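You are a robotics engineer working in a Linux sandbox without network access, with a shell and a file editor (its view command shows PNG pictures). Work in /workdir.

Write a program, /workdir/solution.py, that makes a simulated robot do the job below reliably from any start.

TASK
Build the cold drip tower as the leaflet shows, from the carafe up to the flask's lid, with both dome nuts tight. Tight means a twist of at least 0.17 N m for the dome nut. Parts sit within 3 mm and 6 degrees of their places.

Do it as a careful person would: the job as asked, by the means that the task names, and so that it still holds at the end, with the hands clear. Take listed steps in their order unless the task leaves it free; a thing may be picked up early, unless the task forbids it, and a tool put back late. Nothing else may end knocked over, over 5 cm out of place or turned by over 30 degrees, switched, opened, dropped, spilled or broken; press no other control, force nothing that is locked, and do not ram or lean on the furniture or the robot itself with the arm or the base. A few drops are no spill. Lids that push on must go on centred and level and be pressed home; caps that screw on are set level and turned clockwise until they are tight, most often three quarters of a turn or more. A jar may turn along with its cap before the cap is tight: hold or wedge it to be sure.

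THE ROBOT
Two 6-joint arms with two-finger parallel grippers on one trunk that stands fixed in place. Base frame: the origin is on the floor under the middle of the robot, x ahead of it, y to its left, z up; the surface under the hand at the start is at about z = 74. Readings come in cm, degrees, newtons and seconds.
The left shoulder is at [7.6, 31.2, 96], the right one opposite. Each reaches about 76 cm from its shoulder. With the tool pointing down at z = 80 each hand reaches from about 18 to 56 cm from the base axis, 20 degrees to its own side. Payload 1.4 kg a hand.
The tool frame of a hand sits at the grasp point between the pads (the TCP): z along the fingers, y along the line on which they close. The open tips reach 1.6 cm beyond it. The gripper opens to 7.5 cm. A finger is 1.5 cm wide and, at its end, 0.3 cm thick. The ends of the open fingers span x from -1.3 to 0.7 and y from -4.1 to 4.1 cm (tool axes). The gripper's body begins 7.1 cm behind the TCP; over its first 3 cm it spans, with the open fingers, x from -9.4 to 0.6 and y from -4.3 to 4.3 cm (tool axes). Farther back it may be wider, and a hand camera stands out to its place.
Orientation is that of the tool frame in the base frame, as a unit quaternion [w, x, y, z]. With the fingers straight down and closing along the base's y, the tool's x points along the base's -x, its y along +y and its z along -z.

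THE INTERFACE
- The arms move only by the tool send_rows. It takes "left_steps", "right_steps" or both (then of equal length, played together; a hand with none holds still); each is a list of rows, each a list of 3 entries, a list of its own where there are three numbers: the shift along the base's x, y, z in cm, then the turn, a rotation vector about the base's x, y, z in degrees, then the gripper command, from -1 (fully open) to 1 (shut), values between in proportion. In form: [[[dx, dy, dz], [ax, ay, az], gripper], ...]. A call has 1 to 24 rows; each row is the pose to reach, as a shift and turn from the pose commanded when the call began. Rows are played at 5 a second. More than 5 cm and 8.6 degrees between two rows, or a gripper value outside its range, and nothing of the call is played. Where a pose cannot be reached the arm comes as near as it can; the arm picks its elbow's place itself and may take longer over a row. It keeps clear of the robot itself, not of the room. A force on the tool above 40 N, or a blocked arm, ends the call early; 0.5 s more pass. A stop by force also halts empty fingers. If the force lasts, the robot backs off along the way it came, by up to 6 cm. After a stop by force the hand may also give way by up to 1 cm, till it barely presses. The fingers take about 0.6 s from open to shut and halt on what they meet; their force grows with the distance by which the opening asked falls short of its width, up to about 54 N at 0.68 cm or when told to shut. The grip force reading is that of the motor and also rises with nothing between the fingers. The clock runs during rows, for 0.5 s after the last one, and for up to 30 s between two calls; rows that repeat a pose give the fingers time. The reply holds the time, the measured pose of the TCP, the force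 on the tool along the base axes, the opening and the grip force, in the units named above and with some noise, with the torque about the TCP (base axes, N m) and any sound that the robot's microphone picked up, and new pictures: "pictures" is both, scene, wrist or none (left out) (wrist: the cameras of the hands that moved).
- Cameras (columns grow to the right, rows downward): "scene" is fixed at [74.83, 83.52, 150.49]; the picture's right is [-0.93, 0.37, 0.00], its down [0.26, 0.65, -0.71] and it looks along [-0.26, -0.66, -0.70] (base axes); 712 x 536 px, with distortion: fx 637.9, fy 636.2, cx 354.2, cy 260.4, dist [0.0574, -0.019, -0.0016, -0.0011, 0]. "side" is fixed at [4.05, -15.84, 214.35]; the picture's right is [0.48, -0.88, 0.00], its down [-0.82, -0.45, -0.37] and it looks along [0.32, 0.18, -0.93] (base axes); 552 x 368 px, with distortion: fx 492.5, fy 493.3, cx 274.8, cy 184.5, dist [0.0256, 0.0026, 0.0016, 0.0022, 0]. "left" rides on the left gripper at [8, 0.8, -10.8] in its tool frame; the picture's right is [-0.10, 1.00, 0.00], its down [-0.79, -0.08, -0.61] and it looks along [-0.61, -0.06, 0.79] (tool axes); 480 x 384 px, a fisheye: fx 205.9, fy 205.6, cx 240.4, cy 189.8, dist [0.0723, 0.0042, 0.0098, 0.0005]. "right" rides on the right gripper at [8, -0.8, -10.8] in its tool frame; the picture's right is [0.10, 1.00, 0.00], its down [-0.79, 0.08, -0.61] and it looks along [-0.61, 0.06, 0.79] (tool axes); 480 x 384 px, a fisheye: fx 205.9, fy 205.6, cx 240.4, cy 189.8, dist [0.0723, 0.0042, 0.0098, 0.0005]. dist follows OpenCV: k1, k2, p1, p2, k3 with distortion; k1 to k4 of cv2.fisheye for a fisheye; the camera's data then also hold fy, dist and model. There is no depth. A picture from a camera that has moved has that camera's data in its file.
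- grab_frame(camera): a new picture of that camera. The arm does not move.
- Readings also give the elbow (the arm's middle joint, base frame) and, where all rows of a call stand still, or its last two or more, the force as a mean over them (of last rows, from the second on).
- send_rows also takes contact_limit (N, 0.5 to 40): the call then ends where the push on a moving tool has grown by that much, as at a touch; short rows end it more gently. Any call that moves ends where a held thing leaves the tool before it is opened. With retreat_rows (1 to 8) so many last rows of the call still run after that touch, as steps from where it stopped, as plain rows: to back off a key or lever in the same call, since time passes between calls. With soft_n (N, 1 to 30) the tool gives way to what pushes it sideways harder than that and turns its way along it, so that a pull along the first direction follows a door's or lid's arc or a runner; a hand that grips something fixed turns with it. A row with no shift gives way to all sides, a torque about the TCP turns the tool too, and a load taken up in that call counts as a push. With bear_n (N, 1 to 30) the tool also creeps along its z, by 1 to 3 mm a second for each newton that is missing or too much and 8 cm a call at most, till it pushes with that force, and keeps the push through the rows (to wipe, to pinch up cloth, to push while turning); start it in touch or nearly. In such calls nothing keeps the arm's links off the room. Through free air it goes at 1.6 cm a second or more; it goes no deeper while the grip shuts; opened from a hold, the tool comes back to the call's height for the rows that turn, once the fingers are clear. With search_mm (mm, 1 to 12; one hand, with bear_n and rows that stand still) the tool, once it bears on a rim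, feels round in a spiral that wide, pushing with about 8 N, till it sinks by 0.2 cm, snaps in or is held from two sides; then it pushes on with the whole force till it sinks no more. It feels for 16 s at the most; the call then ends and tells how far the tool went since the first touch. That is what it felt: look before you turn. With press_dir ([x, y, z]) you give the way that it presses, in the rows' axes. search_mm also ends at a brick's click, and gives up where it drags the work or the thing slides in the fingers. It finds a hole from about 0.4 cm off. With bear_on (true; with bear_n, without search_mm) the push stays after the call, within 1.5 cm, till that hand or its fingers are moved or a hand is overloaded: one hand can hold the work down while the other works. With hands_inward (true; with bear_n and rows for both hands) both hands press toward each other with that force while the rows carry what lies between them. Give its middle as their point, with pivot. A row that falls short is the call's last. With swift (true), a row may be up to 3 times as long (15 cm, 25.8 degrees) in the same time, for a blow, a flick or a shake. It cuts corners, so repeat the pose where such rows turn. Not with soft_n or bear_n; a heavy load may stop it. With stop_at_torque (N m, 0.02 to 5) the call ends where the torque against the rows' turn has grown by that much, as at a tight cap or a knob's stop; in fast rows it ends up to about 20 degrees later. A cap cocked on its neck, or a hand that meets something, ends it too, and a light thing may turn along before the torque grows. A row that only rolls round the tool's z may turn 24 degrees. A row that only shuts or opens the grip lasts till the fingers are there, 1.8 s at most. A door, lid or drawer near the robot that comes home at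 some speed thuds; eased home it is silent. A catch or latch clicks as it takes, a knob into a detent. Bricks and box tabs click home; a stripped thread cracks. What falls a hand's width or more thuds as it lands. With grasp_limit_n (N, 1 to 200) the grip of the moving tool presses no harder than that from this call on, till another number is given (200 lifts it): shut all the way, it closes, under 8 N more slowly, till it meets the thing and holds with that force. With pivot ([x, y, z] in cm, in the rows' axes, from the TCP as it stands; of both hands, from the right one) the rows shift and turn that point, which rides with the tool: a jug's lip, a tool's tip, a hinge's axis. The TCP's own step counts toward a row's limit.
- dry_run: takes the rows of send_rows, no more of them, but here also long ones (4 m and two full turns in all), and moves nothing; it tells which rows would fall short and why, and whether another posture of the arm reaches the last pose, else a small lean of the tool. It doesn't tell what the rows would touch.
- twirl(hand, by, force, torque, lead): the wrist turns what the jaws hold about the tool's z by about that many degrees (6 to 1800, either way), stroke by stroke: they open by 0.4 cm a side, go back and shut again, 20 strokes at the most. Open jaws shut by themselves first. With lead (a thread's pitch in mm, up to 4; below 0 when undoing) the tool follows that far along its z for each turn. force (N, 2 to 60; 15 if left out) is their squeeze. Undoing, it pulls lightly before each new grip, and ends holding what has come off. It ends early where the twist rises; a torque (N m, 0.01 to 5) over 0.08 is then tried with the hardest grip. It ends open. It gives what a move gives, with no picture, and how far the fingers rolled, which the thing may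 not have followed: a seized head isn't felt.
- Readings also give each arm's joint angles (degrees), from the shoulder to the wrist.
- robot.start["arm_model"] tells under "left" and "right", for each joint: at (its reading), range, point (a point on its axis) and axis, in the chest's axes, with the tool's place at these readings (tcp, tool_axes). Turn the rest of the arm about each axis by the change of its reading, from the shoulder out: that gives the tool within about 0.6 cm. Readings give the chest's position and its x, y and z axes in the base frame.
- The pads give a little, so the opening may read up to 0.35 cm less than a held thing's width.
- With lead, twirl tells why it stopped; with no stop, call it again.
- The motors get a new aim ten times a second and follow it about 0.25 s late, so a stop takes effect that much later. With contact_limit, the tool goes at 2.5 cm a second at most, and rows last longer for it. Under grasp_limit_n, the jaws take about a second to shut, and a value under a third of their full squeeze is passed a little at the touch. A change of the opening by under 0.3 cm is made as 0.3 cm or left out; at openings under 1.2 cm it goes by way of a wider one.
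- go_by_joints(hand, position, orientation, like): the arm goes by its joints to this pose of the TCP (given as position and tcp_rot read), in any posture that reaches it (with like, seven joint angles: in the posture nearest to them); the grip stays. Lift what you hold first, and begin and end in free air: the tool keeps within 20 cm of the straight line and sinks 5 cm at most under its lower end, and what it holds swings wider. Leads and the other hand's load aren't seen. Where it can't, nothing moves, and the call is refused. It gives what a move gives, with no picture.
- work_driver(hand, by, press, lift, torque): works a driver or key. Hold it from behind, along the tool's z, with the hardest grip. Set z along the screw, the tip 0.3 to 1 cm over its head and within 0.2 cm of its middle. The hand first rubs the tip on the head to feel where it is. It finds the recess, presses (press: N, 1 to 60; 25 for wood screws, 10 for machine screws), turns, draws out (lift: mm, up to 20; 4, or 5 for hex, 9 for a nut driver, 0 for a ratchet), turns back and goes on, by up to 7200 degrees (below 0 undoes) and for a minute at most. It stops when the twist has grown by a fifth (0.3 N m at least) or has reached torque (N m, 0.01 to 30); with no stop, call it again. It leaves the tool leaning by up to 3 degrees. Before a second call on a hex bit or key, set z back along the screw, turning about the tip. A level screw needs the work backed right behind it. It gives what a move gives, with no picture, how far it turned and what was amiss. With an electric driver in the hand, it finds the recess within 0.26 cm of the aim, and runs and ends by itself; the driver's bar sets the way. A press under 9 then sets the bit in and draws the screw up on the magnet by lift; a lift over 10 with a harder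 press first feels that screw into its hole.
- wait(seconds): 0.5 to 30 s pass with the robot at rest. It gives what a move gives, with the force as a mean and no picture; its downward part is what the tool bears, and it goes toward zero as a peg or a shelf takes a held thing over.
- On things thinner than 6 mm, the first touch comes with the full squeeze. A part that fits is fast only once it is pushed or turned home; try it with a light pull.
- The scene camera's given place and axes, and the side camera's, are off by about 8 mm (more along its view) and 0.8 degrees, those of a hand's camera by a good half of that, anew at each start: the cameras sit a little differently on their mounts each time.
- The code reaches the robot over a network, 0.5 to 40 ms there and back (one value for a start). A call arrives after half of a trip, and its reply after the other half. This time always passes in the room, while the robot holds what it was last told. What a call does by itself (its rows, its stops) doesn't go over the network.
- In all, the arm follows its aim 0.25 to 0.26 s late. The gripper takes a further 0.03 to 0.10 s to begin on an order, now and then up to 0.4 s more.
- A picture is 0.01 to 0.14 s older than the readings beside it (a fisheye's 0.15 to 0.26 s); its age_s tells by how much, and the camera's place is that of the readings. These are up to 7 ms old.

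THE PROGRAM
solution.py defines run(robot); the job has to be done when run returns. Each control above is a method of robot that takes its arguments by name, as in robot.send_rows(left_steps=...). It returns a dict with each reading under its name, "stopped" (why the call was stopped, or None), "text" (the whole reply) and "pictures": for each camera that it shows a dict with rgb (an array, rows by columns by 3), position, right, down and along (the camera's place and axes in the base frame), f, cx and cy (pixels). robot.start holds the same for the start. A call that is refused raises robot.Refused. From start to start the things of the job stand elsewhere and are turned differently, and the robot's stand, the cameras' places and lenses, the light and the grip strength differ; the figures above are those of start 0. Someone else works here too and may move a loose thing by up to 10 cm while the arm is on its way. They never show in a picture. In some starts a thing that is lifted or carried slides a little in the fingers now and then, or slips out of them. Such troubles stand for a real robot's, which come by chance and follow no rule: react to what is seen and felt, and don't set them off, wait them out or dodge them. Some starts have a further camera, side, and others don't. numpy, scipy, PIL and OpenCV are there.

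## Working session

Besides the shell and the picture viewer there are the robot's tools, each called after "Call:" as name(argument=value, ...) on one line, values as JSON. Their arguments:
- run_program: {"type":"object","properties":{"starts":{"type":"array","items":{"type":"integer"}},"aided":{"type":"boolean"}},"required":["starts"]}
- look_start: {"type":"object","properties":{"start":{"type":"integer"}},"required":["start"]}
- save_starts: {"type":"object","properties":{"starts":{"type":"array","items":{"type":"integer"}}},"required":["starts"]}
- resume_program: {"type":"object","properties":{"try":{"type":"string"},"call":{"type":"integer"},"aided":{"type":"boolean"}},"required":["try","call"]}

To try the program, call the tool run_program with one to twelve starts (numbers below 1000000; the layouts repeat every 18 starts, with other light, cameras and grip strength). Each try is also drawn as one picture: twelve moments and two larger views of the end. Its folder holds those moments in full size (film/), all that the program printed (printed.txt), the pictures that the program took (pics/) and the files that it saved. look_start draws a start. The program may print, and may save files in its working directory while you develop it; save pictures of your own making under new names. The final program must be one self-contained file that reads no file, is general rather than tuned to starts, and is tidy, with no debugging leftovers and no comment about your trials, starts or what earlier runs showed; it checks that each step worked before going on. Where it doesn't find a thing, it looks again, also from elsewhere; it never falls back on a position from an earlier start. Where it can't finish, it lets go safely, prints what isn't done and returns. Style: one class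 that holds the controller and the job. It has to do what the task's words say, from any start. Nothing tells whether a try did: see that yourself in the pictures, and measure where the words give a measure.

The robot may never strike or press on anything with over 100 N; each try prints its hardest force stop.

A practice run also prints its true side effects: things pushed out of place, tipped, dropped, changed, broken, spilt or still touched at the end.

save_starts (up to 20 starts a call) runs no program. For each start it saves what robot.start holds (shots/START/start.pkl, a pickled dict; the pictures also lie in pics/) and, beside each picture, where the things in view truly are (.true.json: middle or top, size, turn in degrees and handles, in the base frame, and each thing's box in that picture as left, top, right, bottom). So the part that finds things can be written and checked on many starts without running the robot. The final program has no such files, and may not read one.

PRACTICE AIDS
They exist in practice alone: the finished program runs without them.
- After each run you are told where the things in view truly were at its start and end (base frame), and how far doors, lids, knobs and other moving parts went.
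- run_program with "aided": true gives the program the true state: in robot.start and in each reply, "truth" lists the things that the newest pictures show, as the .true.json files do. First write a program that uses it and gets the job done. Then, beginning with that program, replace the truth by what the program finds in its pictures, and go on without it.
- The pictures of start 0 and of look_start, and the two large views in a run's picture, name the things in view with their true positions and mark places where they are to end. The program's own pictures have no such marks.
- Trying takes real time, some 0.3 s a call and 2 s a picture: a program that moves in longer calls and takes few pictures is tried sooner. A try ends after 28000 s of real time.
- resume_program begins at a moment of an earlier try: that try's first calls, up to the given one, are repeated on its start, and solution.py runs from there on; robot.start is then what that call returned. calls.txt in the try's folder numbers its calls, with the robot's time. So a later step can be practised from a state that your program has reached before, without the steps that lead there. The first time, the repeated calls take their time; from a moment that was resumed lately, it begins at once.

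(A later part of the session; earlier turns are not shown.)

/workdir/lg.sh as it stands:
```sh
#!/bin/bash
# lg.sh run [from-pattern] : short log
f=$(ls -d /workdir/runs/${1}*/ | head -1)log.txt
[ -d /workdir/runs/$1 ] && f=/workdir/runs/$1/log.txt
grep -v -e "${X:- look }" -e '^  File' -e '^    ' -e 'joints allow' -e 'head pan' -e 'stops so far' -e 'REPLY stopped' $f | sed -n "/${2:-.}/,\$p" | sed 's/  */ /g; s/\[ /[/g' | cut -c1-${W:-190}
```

```bash
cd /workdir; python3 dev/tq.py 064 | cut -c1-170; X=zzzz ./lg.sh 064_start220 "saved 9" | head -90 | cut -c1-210
```

```text
start216 r OK  idle 0.02 grip 54 n 22 h -0.00 gap 2.27 | free max 0.08 | -3 -2 18 10 10 36 45 | 10 10 36 45
start216 l OK  idle 0.06 grip 54 n 30 h -0.02 gap 2.24 | free max 0.12 | 9 6 6 4 3 22 29 21 40 | 22 29 21 40
start217 r OK  idle 0.06 grip 54 n 27 h 0.00 gap 2.28 | free max 0.09 | 9 6 3 5 20 36 21 31 | 20 36 21 31
start217 r OK  idle 0.01 grip 54 n 22 h 0.08 gap 2.24 | free max 0.08 | 0 10 2 23 2 -1 43 | 23 2 -1 43
start218 l OK  idle 0.04 grip 51 n 31 h -0.09 gap 2.23 | free max 0.12 | 0 3 4 -3 0 19 31 34 | 0 19 31 34
start218 r OK  idle 0.02 grip 51 n 20 h 0.04 gap 2.3 | free max 0.09 | -2 3 2 2 5 29 39 | 2 5 29 39
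start219 l OK  idle 0.04 grip 55 n 20 h 0.00 gap 2.26 | free max 0.10 | 9 1 9 5 0 5 5 49 34 | 5 5 49 34
start219 r OK  idle 0.04 grip 54 n 19 h 0.03 gap 2.29 | free max 0.09 | 3 -5 24 15 26 41 31 | 15 26 41 31
start220 l BAD idle -0.09 grip 0 n 0 h 0.70 gap 2.37 | free max 0.00 |  | 
start221 l OK  idle 0.04 grip 56 n 31 h -0.08 gap 2.24 | free max 0.11 | 5 9 8 4 7 20 26 33 | 7 20 26 33
start221 r OK  idle 0.04 grip 56 n 22 h 0.02 gap 2.29 | free max 0.10 | 2 3 3 3 21 38 31 | 3 21 38 31
start222 l OK  idle 0.03 grip 60 n 18 h 0.03 gap 2.24 | free max 0.09 | 2 7 6 7 9 36 45 | 7 9 36 45
start222 r OK  idle 0.02 grip 60 n 19 h 0.04 gap 2.24 | free max 0.10 | 0 -2 1 9 7 12 45 45 | 7 12 45 45
start223 l OK  idle 0.04 grip 52 n 20 h 0.04 gap 2.29 | free max 0.13 | 6 9 2 7 13 51 33 | 7 13 51 33
start223 r OK  idle 0.03 grip 51 n 28 h 0.01 gap 2.29 | free max 0.10 | 6 19 18 11 14 25 39 13 8 14 13 21 29 | 14 13 21 29
start224 l OK  idle 0.05 grip 51 n 28 h -0.07 gap 2.25 | free max 0.08 | 7 3 4 3 16 39 27 41 | 16 39 27 41
start224 r OK  idle 0.01 grip 53 n 24 h -0.02 gap 2.23 | free max 0.08 | 2 4 4 3 16 25 31 | 3 16 25 31
start225 l OK  idle 0.05 grip 58 n 29 h -0.10 gap 2.28 | free max 0.12 | 0 2 28 23 6 33 | 28 23 6 33
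start225 l OK  idle 0.06 grip 58 n 20 h 0.04 gap 2.28 | free max 0.07 | 6 5 7 6 16 22 11 34 37 | 22 11 34 37
start226 r OK  idle 0.03 grip 51 n 21 h 0.03 gap 2.26 | free max 0.08 | 4 6 2 8 15 19 17 36 35 | 19 17 36 35
start226 l OK  idle 0.04 grip 51 n 27 h -0.04 gap 2.23 | free max 0.09 | -1 3 5 1 9 31 41 | 1 9 31 41
start227 l OK  idle 0.04 grip 54 n 27 h -0.04 gap 2.23 | free max 0.08 | 3 1 0 2 2 1 37 38 | 2 1 37 38
start227 r OK  idle 0.04 grip 54 n 15 h 0.08 gap 2.29 | free max 0.10 | 8 -3 7 3 -2 14 42 28 | -2 14 42 28
[418 538s] == saved 9
[418 538s] pick nut left az -77 tilt 36 worst 2.2 [28.36 -16.54 74.45]
[421 548s] RELOCATE left [0.02 0.42 -0.73 -0.04 -0.45 0.33]
[421 548s] f213 look l valv:0.81/0.7/81 nut:0.91/0.9/78 err[0.07 -0.48 0.02] lean 0.1/0
[424 550s] RELOCATE left [0.29 0.09 -0.43 -0.82 -0.05 0.5 ]
[424 550s] f214 look l valv:0.66/0.7/70 nut:0.86/0.7/74 err[0.06 -0.49 0.01] lean 0.1/0
[429 556s] f215 look l valv:0.82/0.8/67 nut*:0.81/0.8/64 err[0.12 -0.68 0.07] lean 1.2/1
[429 556s] gap 2.28 grip moved [-0.22 0.01 0.04 -1.69 -1.31 1.12]
[429 556s] seat nut
[433 567s] f216 look l shel:0.79/0.9/202 shel:0.88/0.9/41 spac:-? spac:0.94/0.9/48 base:0.87/1.0/30 nut*:0.93/0.6/58 err[0.37 -0.66 0.03] lean 1.4/2
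[434 567s] f217 look r shel:0.89/0.9/164 shel:0.96/0.9/30 beak:0.98/0.8/20 spac:0.90/0.9/23 base:0.97/0.9/34 nut*:0.83/0.8/23 err[0.3 -0.6 0.06] lean 1.1/2
[434 567s] miss [1.28 0.11 -4.75 0.93 -0.64 0. ] true [-1.41 -0.03 4.72] 2 F [-1.8, 1.4, -2.8] lag [0.06 0.04 0.15] gap 2.28
[436 568s] f218 look l shel:0.85/0.9/207 shel:0.76/0.9/53 spac:1.00/0.9/55 spac:-? base:0.68/0.9/31 nut*:0.90/0.5/62 err[0.3 -0.67 -0.04] lean 0.9/2
[437 568s] f219 look r shel:0.91/0.9/164 shel:0.96/0.9/30 beak:0.99/0.8/20 spac:0.95/0.9/23 base:0.96/0.7/34 nut*:1.00/0.9/17 err[0.26 -0.63 -0.01] lean 0.8/2
[437 568s] miss [0.23 0.01 -2.39 0.04 -0.8 0. ] true [-0.31 0.07 2.42] 2 F [1.0, -1.2, 0.8] lag [0.19 0.03 0.3 ] gap 2.28
[439 570s] f220 look l shel:0.89/0.9/198 shel:0.75/0.9/54 spac:1.00/0.9/59 beak:0.93/0.8/61 base:0.81/0.7/23 nut*:0.90/0.6/59 err[0.22 -0.62 -0.01] lean 0.8/2
[440 570s] f221 look r shel:0.92/0.9/164 shel:0.96/0.9/30 beak:0.98/0.8/26 spac:0.87/0.9/23 base:0.87/0.6/28 nut*:1.00/0.9/15 err[0.2 -0.59 0. ] lean 0.8/2
[440 570s] miss [-0.01 -0.02 -1.6 -0.13 -0.8 0. ] true [-0.01 0.07 1.62] 2 F [1.4, -0.6, 0.3] lag [0.12 0.01 0.6 ] gap 2.28
[442 572s] f222 look l shel:0.87/0.9/197 shel:0.76/0.9/52 spac:1.00/0.9/63 beak:0.95/0.8/59 base:0.92/0.9/12 nut*:0.85/0.5/60 err[0.27 -0.74 0.03] lean 0.6/1
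[443 572s] f223 look r shel:0.89/0.9/164 shel:0.95/0.9/30 beak:0.99/0.8/28 spac:0.96/0.9/23 base:0.94/0.7/20 nut*:0.82/0.9/17 err[0.21 -0.68 0.07] lean 1.1/1
[443 572s] miss [-0.15 -0.02 -1.16 0.83 0.68 -0. ] true [0.09 0.17 1.12] 1 F [1.6, -1.2, 2.3] lag [0.11 0.09 -0.04] gap 2.28
[445 573s] f224 look l shel:0.87/0.9/199 shel:0.79/0.9/55 spac:1.00/0.9/63 beak:0.96/0.8/63 base:0.81/0.8/13 nut*:0.88/0.6/59 err[0.26 -0.69 0.03] lean 0.7/1
[446 573s] f225 look r shel:0.93/0.9/162 shel:0.96/0.9/30 beak:0.99/0.8/28 spac:1.00/0.9/23 base:0.95/0.8/19 nut*:0.94/0.9/17 err[0.19 -0.62 0.06] lean 0.7/1
[446 573s] miss [-0.01 0.02 -0.96 0.47 -0.46 0. ] true [-0.01 0.07 0.92] 1 F [0.6, -0.4, 0.6] lag [0.11 -0. 0.12] gap 2.28
[446 573s] wiggle (3.0, 0.25)
[448 577s] f226 look l shel:0.88/0.9/199 shel:0.79/0.9/55 spac:0.98/0.9/63 beak:0.96/0.8/63 base:0.67/0.7/15 nut*:0.90/0.6/59 err[0.2 -0.7 0.04] lean 1.3/0
[449 577s] f227 look r shel:0.94/0.9/161 shel:0.98/0.8/29 beak:0.99/0.8/27 spac:1.00/0.9/23 base:0.94/0.8/18 nut*:0.93/0.8/17 err[0.16 -0.65 0.07] lean 1.1/0
[449 577s] miss [0.04 0.03 -0.77 -0.22 -1.12 0. ] true [-0.01 0.07 0.72] 0 F [0.0, 0.0, 0.6] lag [-0.51 0.49 -0.74] gap 2.28
[452 584s] stroke az -96 tq [-0.05, 0.01, 0.04] F [-8.4, 2.2, -5.2] gap 2.28 grip 16.3 h 0.87 (102.3, 130.0)
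[454 587s] f228 look l shel:0.83/0.9/187 shel:0.88/0.5/21 beak:-? dish:-? base:-? nut:0.94/0.9/68 err[0.18 -0.59 0.05] lean 1.1/0
[457 590s] f229 look l shel:0.82/0.9/196 shel:0.98/0.5/26 beak:-? dish:-? base:-? nut:0.99/1.0/68 err[0.21 -0.56 0.02] lean 1.3/0
[461 598s] stroke az -102 tq [-0.34, -0.95, -0.09] F [-13.2, 3.2, -0.3] gap 2.35 grip 16.6 h 0.72 (102.3, 70.0)
[463 601s] f230 look l shel:0.84/0.9/187 shel:0.73/0.4/24 beak:-? dish:0.75/1.0/12 base:-? nut:1.00/0.9/72 err[0.05 -0.64 0. ] lean 1.7/0
[467 604s] f231 look l shel:0.83/0.9/190 shel:0.79/0.4/23 beak:-? dish:-? base:-? nut:0.97/1.0/72 err[0.07 -0.62 0. ] lean 1.9/0
[468 610s] stroke az -102 tq [-0.43, -1.03, -0.09] F [-18.9, 4.0, -1.6] gap 2.37 grip 18.0 h 0.70 (102.3, -52.0)
[470 614s] f232 look l shel:0.28/0.7/187! shel:0.20/0.6/22? beak:-? dish:-? base:-? nut:0.70/0.9/70 err[-0.57 -0.75 0.2 ] lean 6.5/0
[470 614s] TRUTH elsewhere base [39.4, 5.0, 87.8] tilt 0 yaw 3.0
[470 614s] TRUTH elsewhere carafe [39.5, 5.0, 79.9] tilt 0 yaw -170.0
[470 614s] TRUTH elsewhere collar [39.5, 5.0, 84.4] tilt 0 yaw -158.0
[470 614s] TRUTH elsewhere shelf [39.4, 5.0, 99.8] tilt 0 yaw -177.0
[470 614s] TRUTH elsewhere shelf [39.4, 5.0, 88.1] tilt 0 yaw 3.0
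[470 614s] TRUTH elsewhere spacer [31.6, 4.6, 93.9] tilt 0 yaw -14.0
[470 614s] TRUTH elsewhere beaker [39.4, 5.1, 91.1] tilt 0 yaw -138.0
[470 614s] TRUTH elsewhere filter [39.4, 5.3, 91.4] tilt 0 yaw -161.0
[470 614s] TRUTH elsewhere dish [39.3, 5.1, 94.9] tilt 0 yaw 157.0
[471 619s] CUT stopped in row 15 (left hand): the held thing left the tool; the commanded pose is now the measured one
[472 622s] TROUBLE RuntimeError('the fingers have slid off the nut') swing_round:2374 < swing_round:2795 < screw:2407 < screw:2820 < add_part:2462 < add_part:2843 < noted:2804
[472 622s] == saved t1
[475 629s] f233 look l shel:0.23/0.8/170! dish:-? spac:-? filt:-? base:-? nut:0.95/1.0/60 err[0.02 -0.46 0.29] lean 4.6/0
[475 629s] TRUTH elsewhere base [39.6, 4.7, 87.8] tilt 0 yaw 0.0
[475 629s] TRUTH elsewhere carafe [39.7, 4.6, 79.9] tilt 0 yaw -173.0
[475 629s] TRUTH elsewhere collar [39.8, 4.6, 84.4] tilt 0 yaw -161.0
[475 629s] TRUTH elsewhere shelf [39.7, 4.7, 99.8] tilt 0 yaw 180.0
[475 629s] TRUTH elsewhere shelf [39.6, 4.7, 88.1] tilt 0 yaw 0.0
[475 629s] TRUTH elsewhere spacer [31.9, 4.7, 93.9] tilt 0 yaw -17.0
[475 629s] TRUTH elsewhere beaker [39.6, 4.8, 91.1] tilt 0 yaw -141.0
[475 629s] TRUTH elsewhere filter [39.6, 4.9, 91.4] tilt 0 yaw -165.0
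[475 629s] TRUTH elsewhere dish [39.6, 4.7, 94.9] tilt 0 yaw 154.0
[479 633s] f234 look l shel:0.28/0.8/199! shel:0.37/0.7/20? beak:-? dish:-? base:0.26/0.1/18? nut:0.95/1.0/60 err[0.17 -0.3 0.23] lean 3.3/0
[481 642s] TROUBLE RuntimeError('the fingers have slid off the nut') swing_round:2374 < swing_round:2795 < screw:2407 < screw:2820 < add_part:2462 < add_part:2843 < noted:2804
[481 642s] == saved t2
[481 642s] pick nut left az -29 tilt 34 worst 2.9 [47.51 4.27 101.24]
[484 646s] f235 look l shel:0.14/0.5/174! shel:0.21/0.9/23? base:0.23/0.0/18? spac:0.53/0.7/31? nut:0.94/0.9/73 err[0.24 -0.39 0.17] lean 2.6/0
[488 650s] f236 look l shel:0.19/0.5/184! shel:0.29/0.9/35! base:0.23/0.1/40! spac:0.33/0.4/56! nut:0.99/0.9/70 err[0.34 -0.35 0.14] lean 1.9/0
[493 658s] CUT stopped in row 6 (left hand): the held thing left the tool; the commanded pose is now the measured one
[493 658s] TROUBLE RuntimeError('stopped in row 6 (left hand): the held thing left the tool; the commanded pose is now the measured one') drive:1881 < follow:1886 < glide:1890 < pick:2075 < 
[493 658s] == saved t3
[493 658s] LOST nut [47.17 3.34 105.11] gap 0.0
[494 659s] FIND TOWER
[496 662s] f237 look l shel:0.25/0.6/119! shel:0.24/0.4/87! base:0.22/0.5/103! spac:0.11/0.0/40! 
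[496 662s] TRUTH elsewhere base [39.7, 4.7, 87.8] tilt 0 yaw 0.0
[496 662s] TRUTH elsewhere carafe [39.7, 4.7, 79.9] tilt 0 yaw -173.0
[496 662s] TRUTH elsewhere collar [39.8, 4.7, 84.4] tilt 0 yaw -161.0
[496 662s] TRUTH elsewhere shelf [39.6, 4.8, 88.1] tilt 0 yaw 0.0
[496 662s] TRUTH elsewhere spacer [31.9, 4.8, 93.9] tilt 0 yaw -17.0
[496 662s] TRUTH elsewhere filter [39.6, 5.0, 91.4] tilt 0 yaw -164.0
[496 662s] TRUTH elsewhere dish [39.6, 4.8, 94.9] tilt 0 yaw 154.0
[496 662s] TRUTH elsewhere nut [47.5, 4.7, 102.2] tilt 0 yaw 17.0
[496 662s] err[0.26 -0.54 0. ] lean 0.0/0
[496 662s] FIND AGAIN nut [47.17 3.34 76.14]
[498 665s] f238 look l shel:0.86/0.9/142 shel:0.71/0.8/87 base:0.74/0.8/124 spac:0.98/1.0/55 
[498 665s] f239 find l ['nut'] 
[500 668s] f239 look l shel:0.86/0.9/176 shel:0.79/0.8/88 base:0.69/0.7/115 spac:0.93/1.0/45 
[500 668s] f240 find l ['nut'] 
[502 673s] f240 look l shel:0.89/0.8/57 shel:0.91/0.8/61 base:0.81/0.7/113 flas:0.89/0.7/75 
[502 673s] f241 find l ['nut'] 
[504 678s] f241 look r shel:0.82/0.7/111 shel:0.82/0.7/76 base:0.84/0.8/142 spac:1.00/0.9/44 
[504 678s] f242 find r ['nut'] 
[506 683s] f242 look l shel:0.86/0.9/141 spac:0.88/1.0/60 shel:0.76/0.9/78 base:0.81/0.9/118 
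[506 683s] f243 find l ['nut'] 
```

```bash
cd /workdir; grep -n -E "^ *(45[0-9]|46[0-9]|47[0-2])\b" runs/064_start220/calls.txt | cut -c1-200 | head -24; cat dev/arm.py | cut -c1-170; sed -n '/^def free_swing/,/^def widest/p' dev/plan.py;  sed -n '/^def clearances/,/^def way_out/p' dev/plan.py
```

```text
450:450 578.8 s send_rows
451:451 581.6 s send_rows
452:452 583.8 s send_rows
453:453 587.4 s send_rows
454:454 587.4 s grab_frame
455:455 588.7 s send_rows
456:456 589.6 s send_rows
457:457 589.6 s grab_frame
458:458 590.7 s send_rows
459:459 591.6 s send_rows
460:460 592.5 s send_rows
461:461 597.7 s send_rows
462:462 601.4 s send_rows
463:463 601.4 s grab_frame
464:464 602.6 s send_rows
465:465 603.5 s send_rows
466:466 604.4 s send_rows
467:467 604.5 s grab_frame
468:468 609.7 s send_rows
469:469 613.5 s send_rows
470:470 613.5 s grab_frame
471:471 619.4 s send_rows
472:472 621.9 s send_rows
from geo import *

# ---------------------------------------------------------------- the arms

SIDES = ('left', 'right')
OTHER = {'left': 'right', 'right': 'left'}
OUTWARD = {'left': 1, 'right': -1}
SHOULDERS = {'left': np.array([6.0, 30.0, 96.0]), 'right': np.array([6.0, -30.0, 96.0])}
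SHOULDER_OFFSET, UPPER_ARM, FOREARM, ELBOW_BEND, WRIST_LINK = 2.0, 26.4, 25.23, 13.76, 7.41
WRIST_TO_TCP = np.array([4.4, 0.0, 16.65])
JOINT_STIFFNESS = np.array([1.4, 1.4, 1.4, 0.17, 0.17, 0.17])  # N m per degree
JOINT_LIMITS = np.array([[-140, 140], [-88, 118], [ELBOW_BEND + 8, 175], [-88, 88], [-88, 88], [-118, 118]])


def nearer_side(point):
    return min(SIDES, key=lambda side: norm(point - SHOULDERS[side]))


def posture(side, T):
    """The joint angles, axes and places that put the tool at T, or None out of reach.

    The margin is in degrees to the nearest joint limit; a centimetre of spare reach counts as three."""
    wrist = T[:3, 3] - T[:3, :3] @ WRIST_TO_TCP
    offset = wrist - SHOULDERS[side]
    sweep = heading(offset)
    ahead, across = toward(sweep), toward(sweep + 90)
    z = T[:3, 2]
    pitch = np.arctan2(z @ ahead, z[2]) % (2 * np.pi)
    link = np.sin(pitch) * ahead + np.cos(pitch) * UP
    hinge = np.cos(pitch) * ahead - np.sin(pitch) * UP
    span = offset - SHOULDER_OFFSET * ahead - WRIST_LINK * link
    cosine = (span @ span - UPPER_ARM ** 2 - FOREARM ** 2) / (2 * UPPER_ARM * FOREARM)
    if abs(cosine) > 1:
        return None
    bend = np.arccos(cosine)
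    lift = np.arctan2(span @ ahead, span[2]) - np.arctan2(FOREARM * np.sin(bend), UPPER_ARM + FOREARM * cosine)
    shoulder = SHOULDERS[side] + SHOULDER_OFFSET * ahead
    elbow = shoulder + UPPER_ARM * (np.sin(lift) * ahead + np.cos(lift) * UP)
    lift, bend, pitch = np.degrees([lift, bend + np.radians(ELBOW_BEND), pitch])
    angles = np.array([sweep, lift, bend, pitch - lift - bend, np.degrees(np.arcsin(z @ across)),
                       heading([hinge @ T[:3, 0], -hinge @ T[:3, 1]])])
    return Record(angles=angles, axes=np.array([UP, across, across, across, -hinge, z]),
                  places=np.array([SHOULDERS[side], shoulder, elbow, shoulder + span, wrist, wrist]),
                  margin=min((angles - JOINT_LIMITS[:, 0]).min(), (JOINT_LIMITS[:, 1] - angles).min(),
                             3 * (UPPER_ARM + FOREARM - norm(span))))


def reachable(side, T, spare):
    """The pose T, or the nearest one with the tool leaned or drawn in that leaves the joints so many degrees to spare."""
    offset = T[:3, 3] - SHOULDERS[side]
    across = np.r_[0, 0, 0, toward(heading(offset) + 90)]
    for amount, way in itertools.product(np.arange(0, 12, 0.5), (across, -across, np.r_[-unit(offset) / 4, 0, 0, 0])):
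        joints = posture(side, twisted(T, amount * way))
        if joints and joints.margin > spare:
            return twisted(T, amount * way)
    return T


def joint_rates(side, T):
    """The tool's twist per degree of each joint."""
    joints = posture(side, T)
    if joints is None:
        return joint_rates(side, shifted(T, 0.02 * (SHOULDERS[side] - T[:3, 3])))
    return np.hstack([np.radians(np.cross(joints.axes, T[:3, 3] - joints.places)), joints.axes]).T


@lru_cache(maxsize=None)
def usual_rates(side):
    return joint_rates(side, pose(tool_axes(0, 30), SHOULDERS[side] * [0, 0.6, 0] + [42, 0, 88]))


def error_rates(side, T):
    """How an arm's errors twist the true tool away from a reading T: six joint offsets, a constant and a wandering twist."""
    rates = joint_rates(side, T)
    rates[:3] -= usual_rates(side)[:3]
    return np.hstack([rates, np.eye(6), np.eye(6)])


def give(side, T, force, torque=(0, 0, 0)):
    """The twist by which the command has to lead the soft arm for the tool to exert this force and torque."""
    rates = joint_rates(side, T)
    return rates @ (rates.T @ np.r_[np.degrees(force) / 100, torque] / JOINT_STIFFNESS)


def leaning_on(side, T, force):
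    """The command at which the soft arm, held up at T, exerts this force."""
    bend = joint_rates(side, T)[:3].T @ np.degrees(force) / 100 / JOINT_STIFFNESS
    for _ in range(4):
        T = twisted(T, joint_rates(side, T) @ bend / 4)
    return T


def link_balls(joints):
    """Centres and radii of balls that cover the arm from its upper link to the wrist and the motor that stands out from it."""
    _, shoulder, elbow, knuckle, wrist, _ = joints.places
    centres = [(shoulder + elbow) / 2, elbow, *np.linspace(elbow, knuckle, 5)[1:], *(wrist + np.outer((-2, 1, 4, 7), joints.axes[4])),
               0.7 * wrist + 0.3 * knuckle + 5.5 * joints.axes[4]]
    return np.array(centres), np.array([5.0, 6.0, 4.5, 4.0, 4.0, 4.5, 4.0, 4.2, 3.7, 3.7, 3.2])
def free_swing(side, place, tilt, azimuths, scene):
    """Those of these azimuths, from the first on, through which the hand can swing round a nut."""
    def free(azimuth):
        return ease(side, [(raised(turning_pose(place, azimuth, tilt), h), HANDLING['nut'].opened) for h in (0.3, 0.9)], scene) > 1.3

    return list(itertools.takewhile(free, azimuths))


def widest_stroke(side, place, scene):
def clearances(side, T, gap, scene, load=None):
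    """How far each solid of the hand, the arm and the load are from all obstacles, and the joints from their limits."""
    balls, room = scene.balls, scene.room
    joints = posture(side, T) and posture(side, twisted(T, -error_rates(side, T) @ scene.errors[side]))
    gaps = np.full(len(ROOM_NEEDED), 9.0)
    if joints is None or joints.margin < 0:
        return -gaps, -90.0
    hand = hand_shape(side, round(gap, 1))
    local = apply(inverse(T), balls[:, :3])
    near = (np.abs(local - hand.middle) < np.array([13, 10, 13]) + balls[:, 3:]).all(1)
    if near.any():
        gaps[:-2] = (depth_in(hand.planes, local[near]) - balls[near, 3]).min(1)
    corners = apply(T, hand.corners)
    centres, radii = link_balls(joints)
    free = np.min([corners[:, 2] - TABLE - TRAY_FLOOR] + [depth_in(solid.planes, corners) for solid in room], 0)
    np.minimum.at(gaps, hand.owners, free)
    gaps[-2] = min([(depth_in(solid.planes, centres[2:]) - radii[2:]).min() for solid in room] + [9.0])
    if len(balls):
        gaps[-2] = min(gaps[-2], ((cdist(centres, balls[:, :3]) - balls[:, 3]).min(1) - radii).min())
    if load is not None:
        outer, corners = load.shape.outer, apply(T @ load.grip, load.shape.outer.corners)
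        gaps[-1] = min([corners[:, 2].min() - TABLE - TRAY_FLOOR] + [depth_in(solid.planes, corners).min() for solid in room])
        if len(balls):
            gaps[-1] = min(gaps[-1], (depth_in(outer.planes, apply(inverse(load.grip), local)) - balls[:, 3]).min())
    return gaps, joints.margin


def ease(side, stations, scene):
    """How comfortable the worst of these (pose, finger gap) pairs is: 1 will just do, 3 is plenty."""
    worst = 3.0
    for T, gap in stations:
        gaps, margin = clearances(side, T, gap, scene)
        worst = min(worst, (gaps / ROOM_NEEDED).min(), margin / MARGIN_NEEDED)
        if worst < 0:
            break
    return worst


def hands_apart(*hands):
    """The same for two hands, each a (side, pose, finger gap), that come close to each other."""
    worst = 3.0
    for (side, T, gap), (other, B, width) in (hands, hands[::-1]):
        points = apply(inverse(T) @ B, hand_shape(other, round(width, 1)).balls[:, :3])
        gaps = depth_in(hand_shape(side, round(gap, 1)).planes, points).min(1)
        worst = min(worst, (gaps / ROOM_NEEDED[:-2]).min() / 2)
    return worst


def pose_distance(A, B):
    return norm(A[:3, 3] - B[:3, 3]) + 8 * norm(A[:3, :3] - B[:3, :3])


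def way_out(T, room_at, needed):
```

```bash
cd /workdir/dev; python3 show.py 064_start220 all 0 227 229 231 232 233 238
```

```text
(no output)
```

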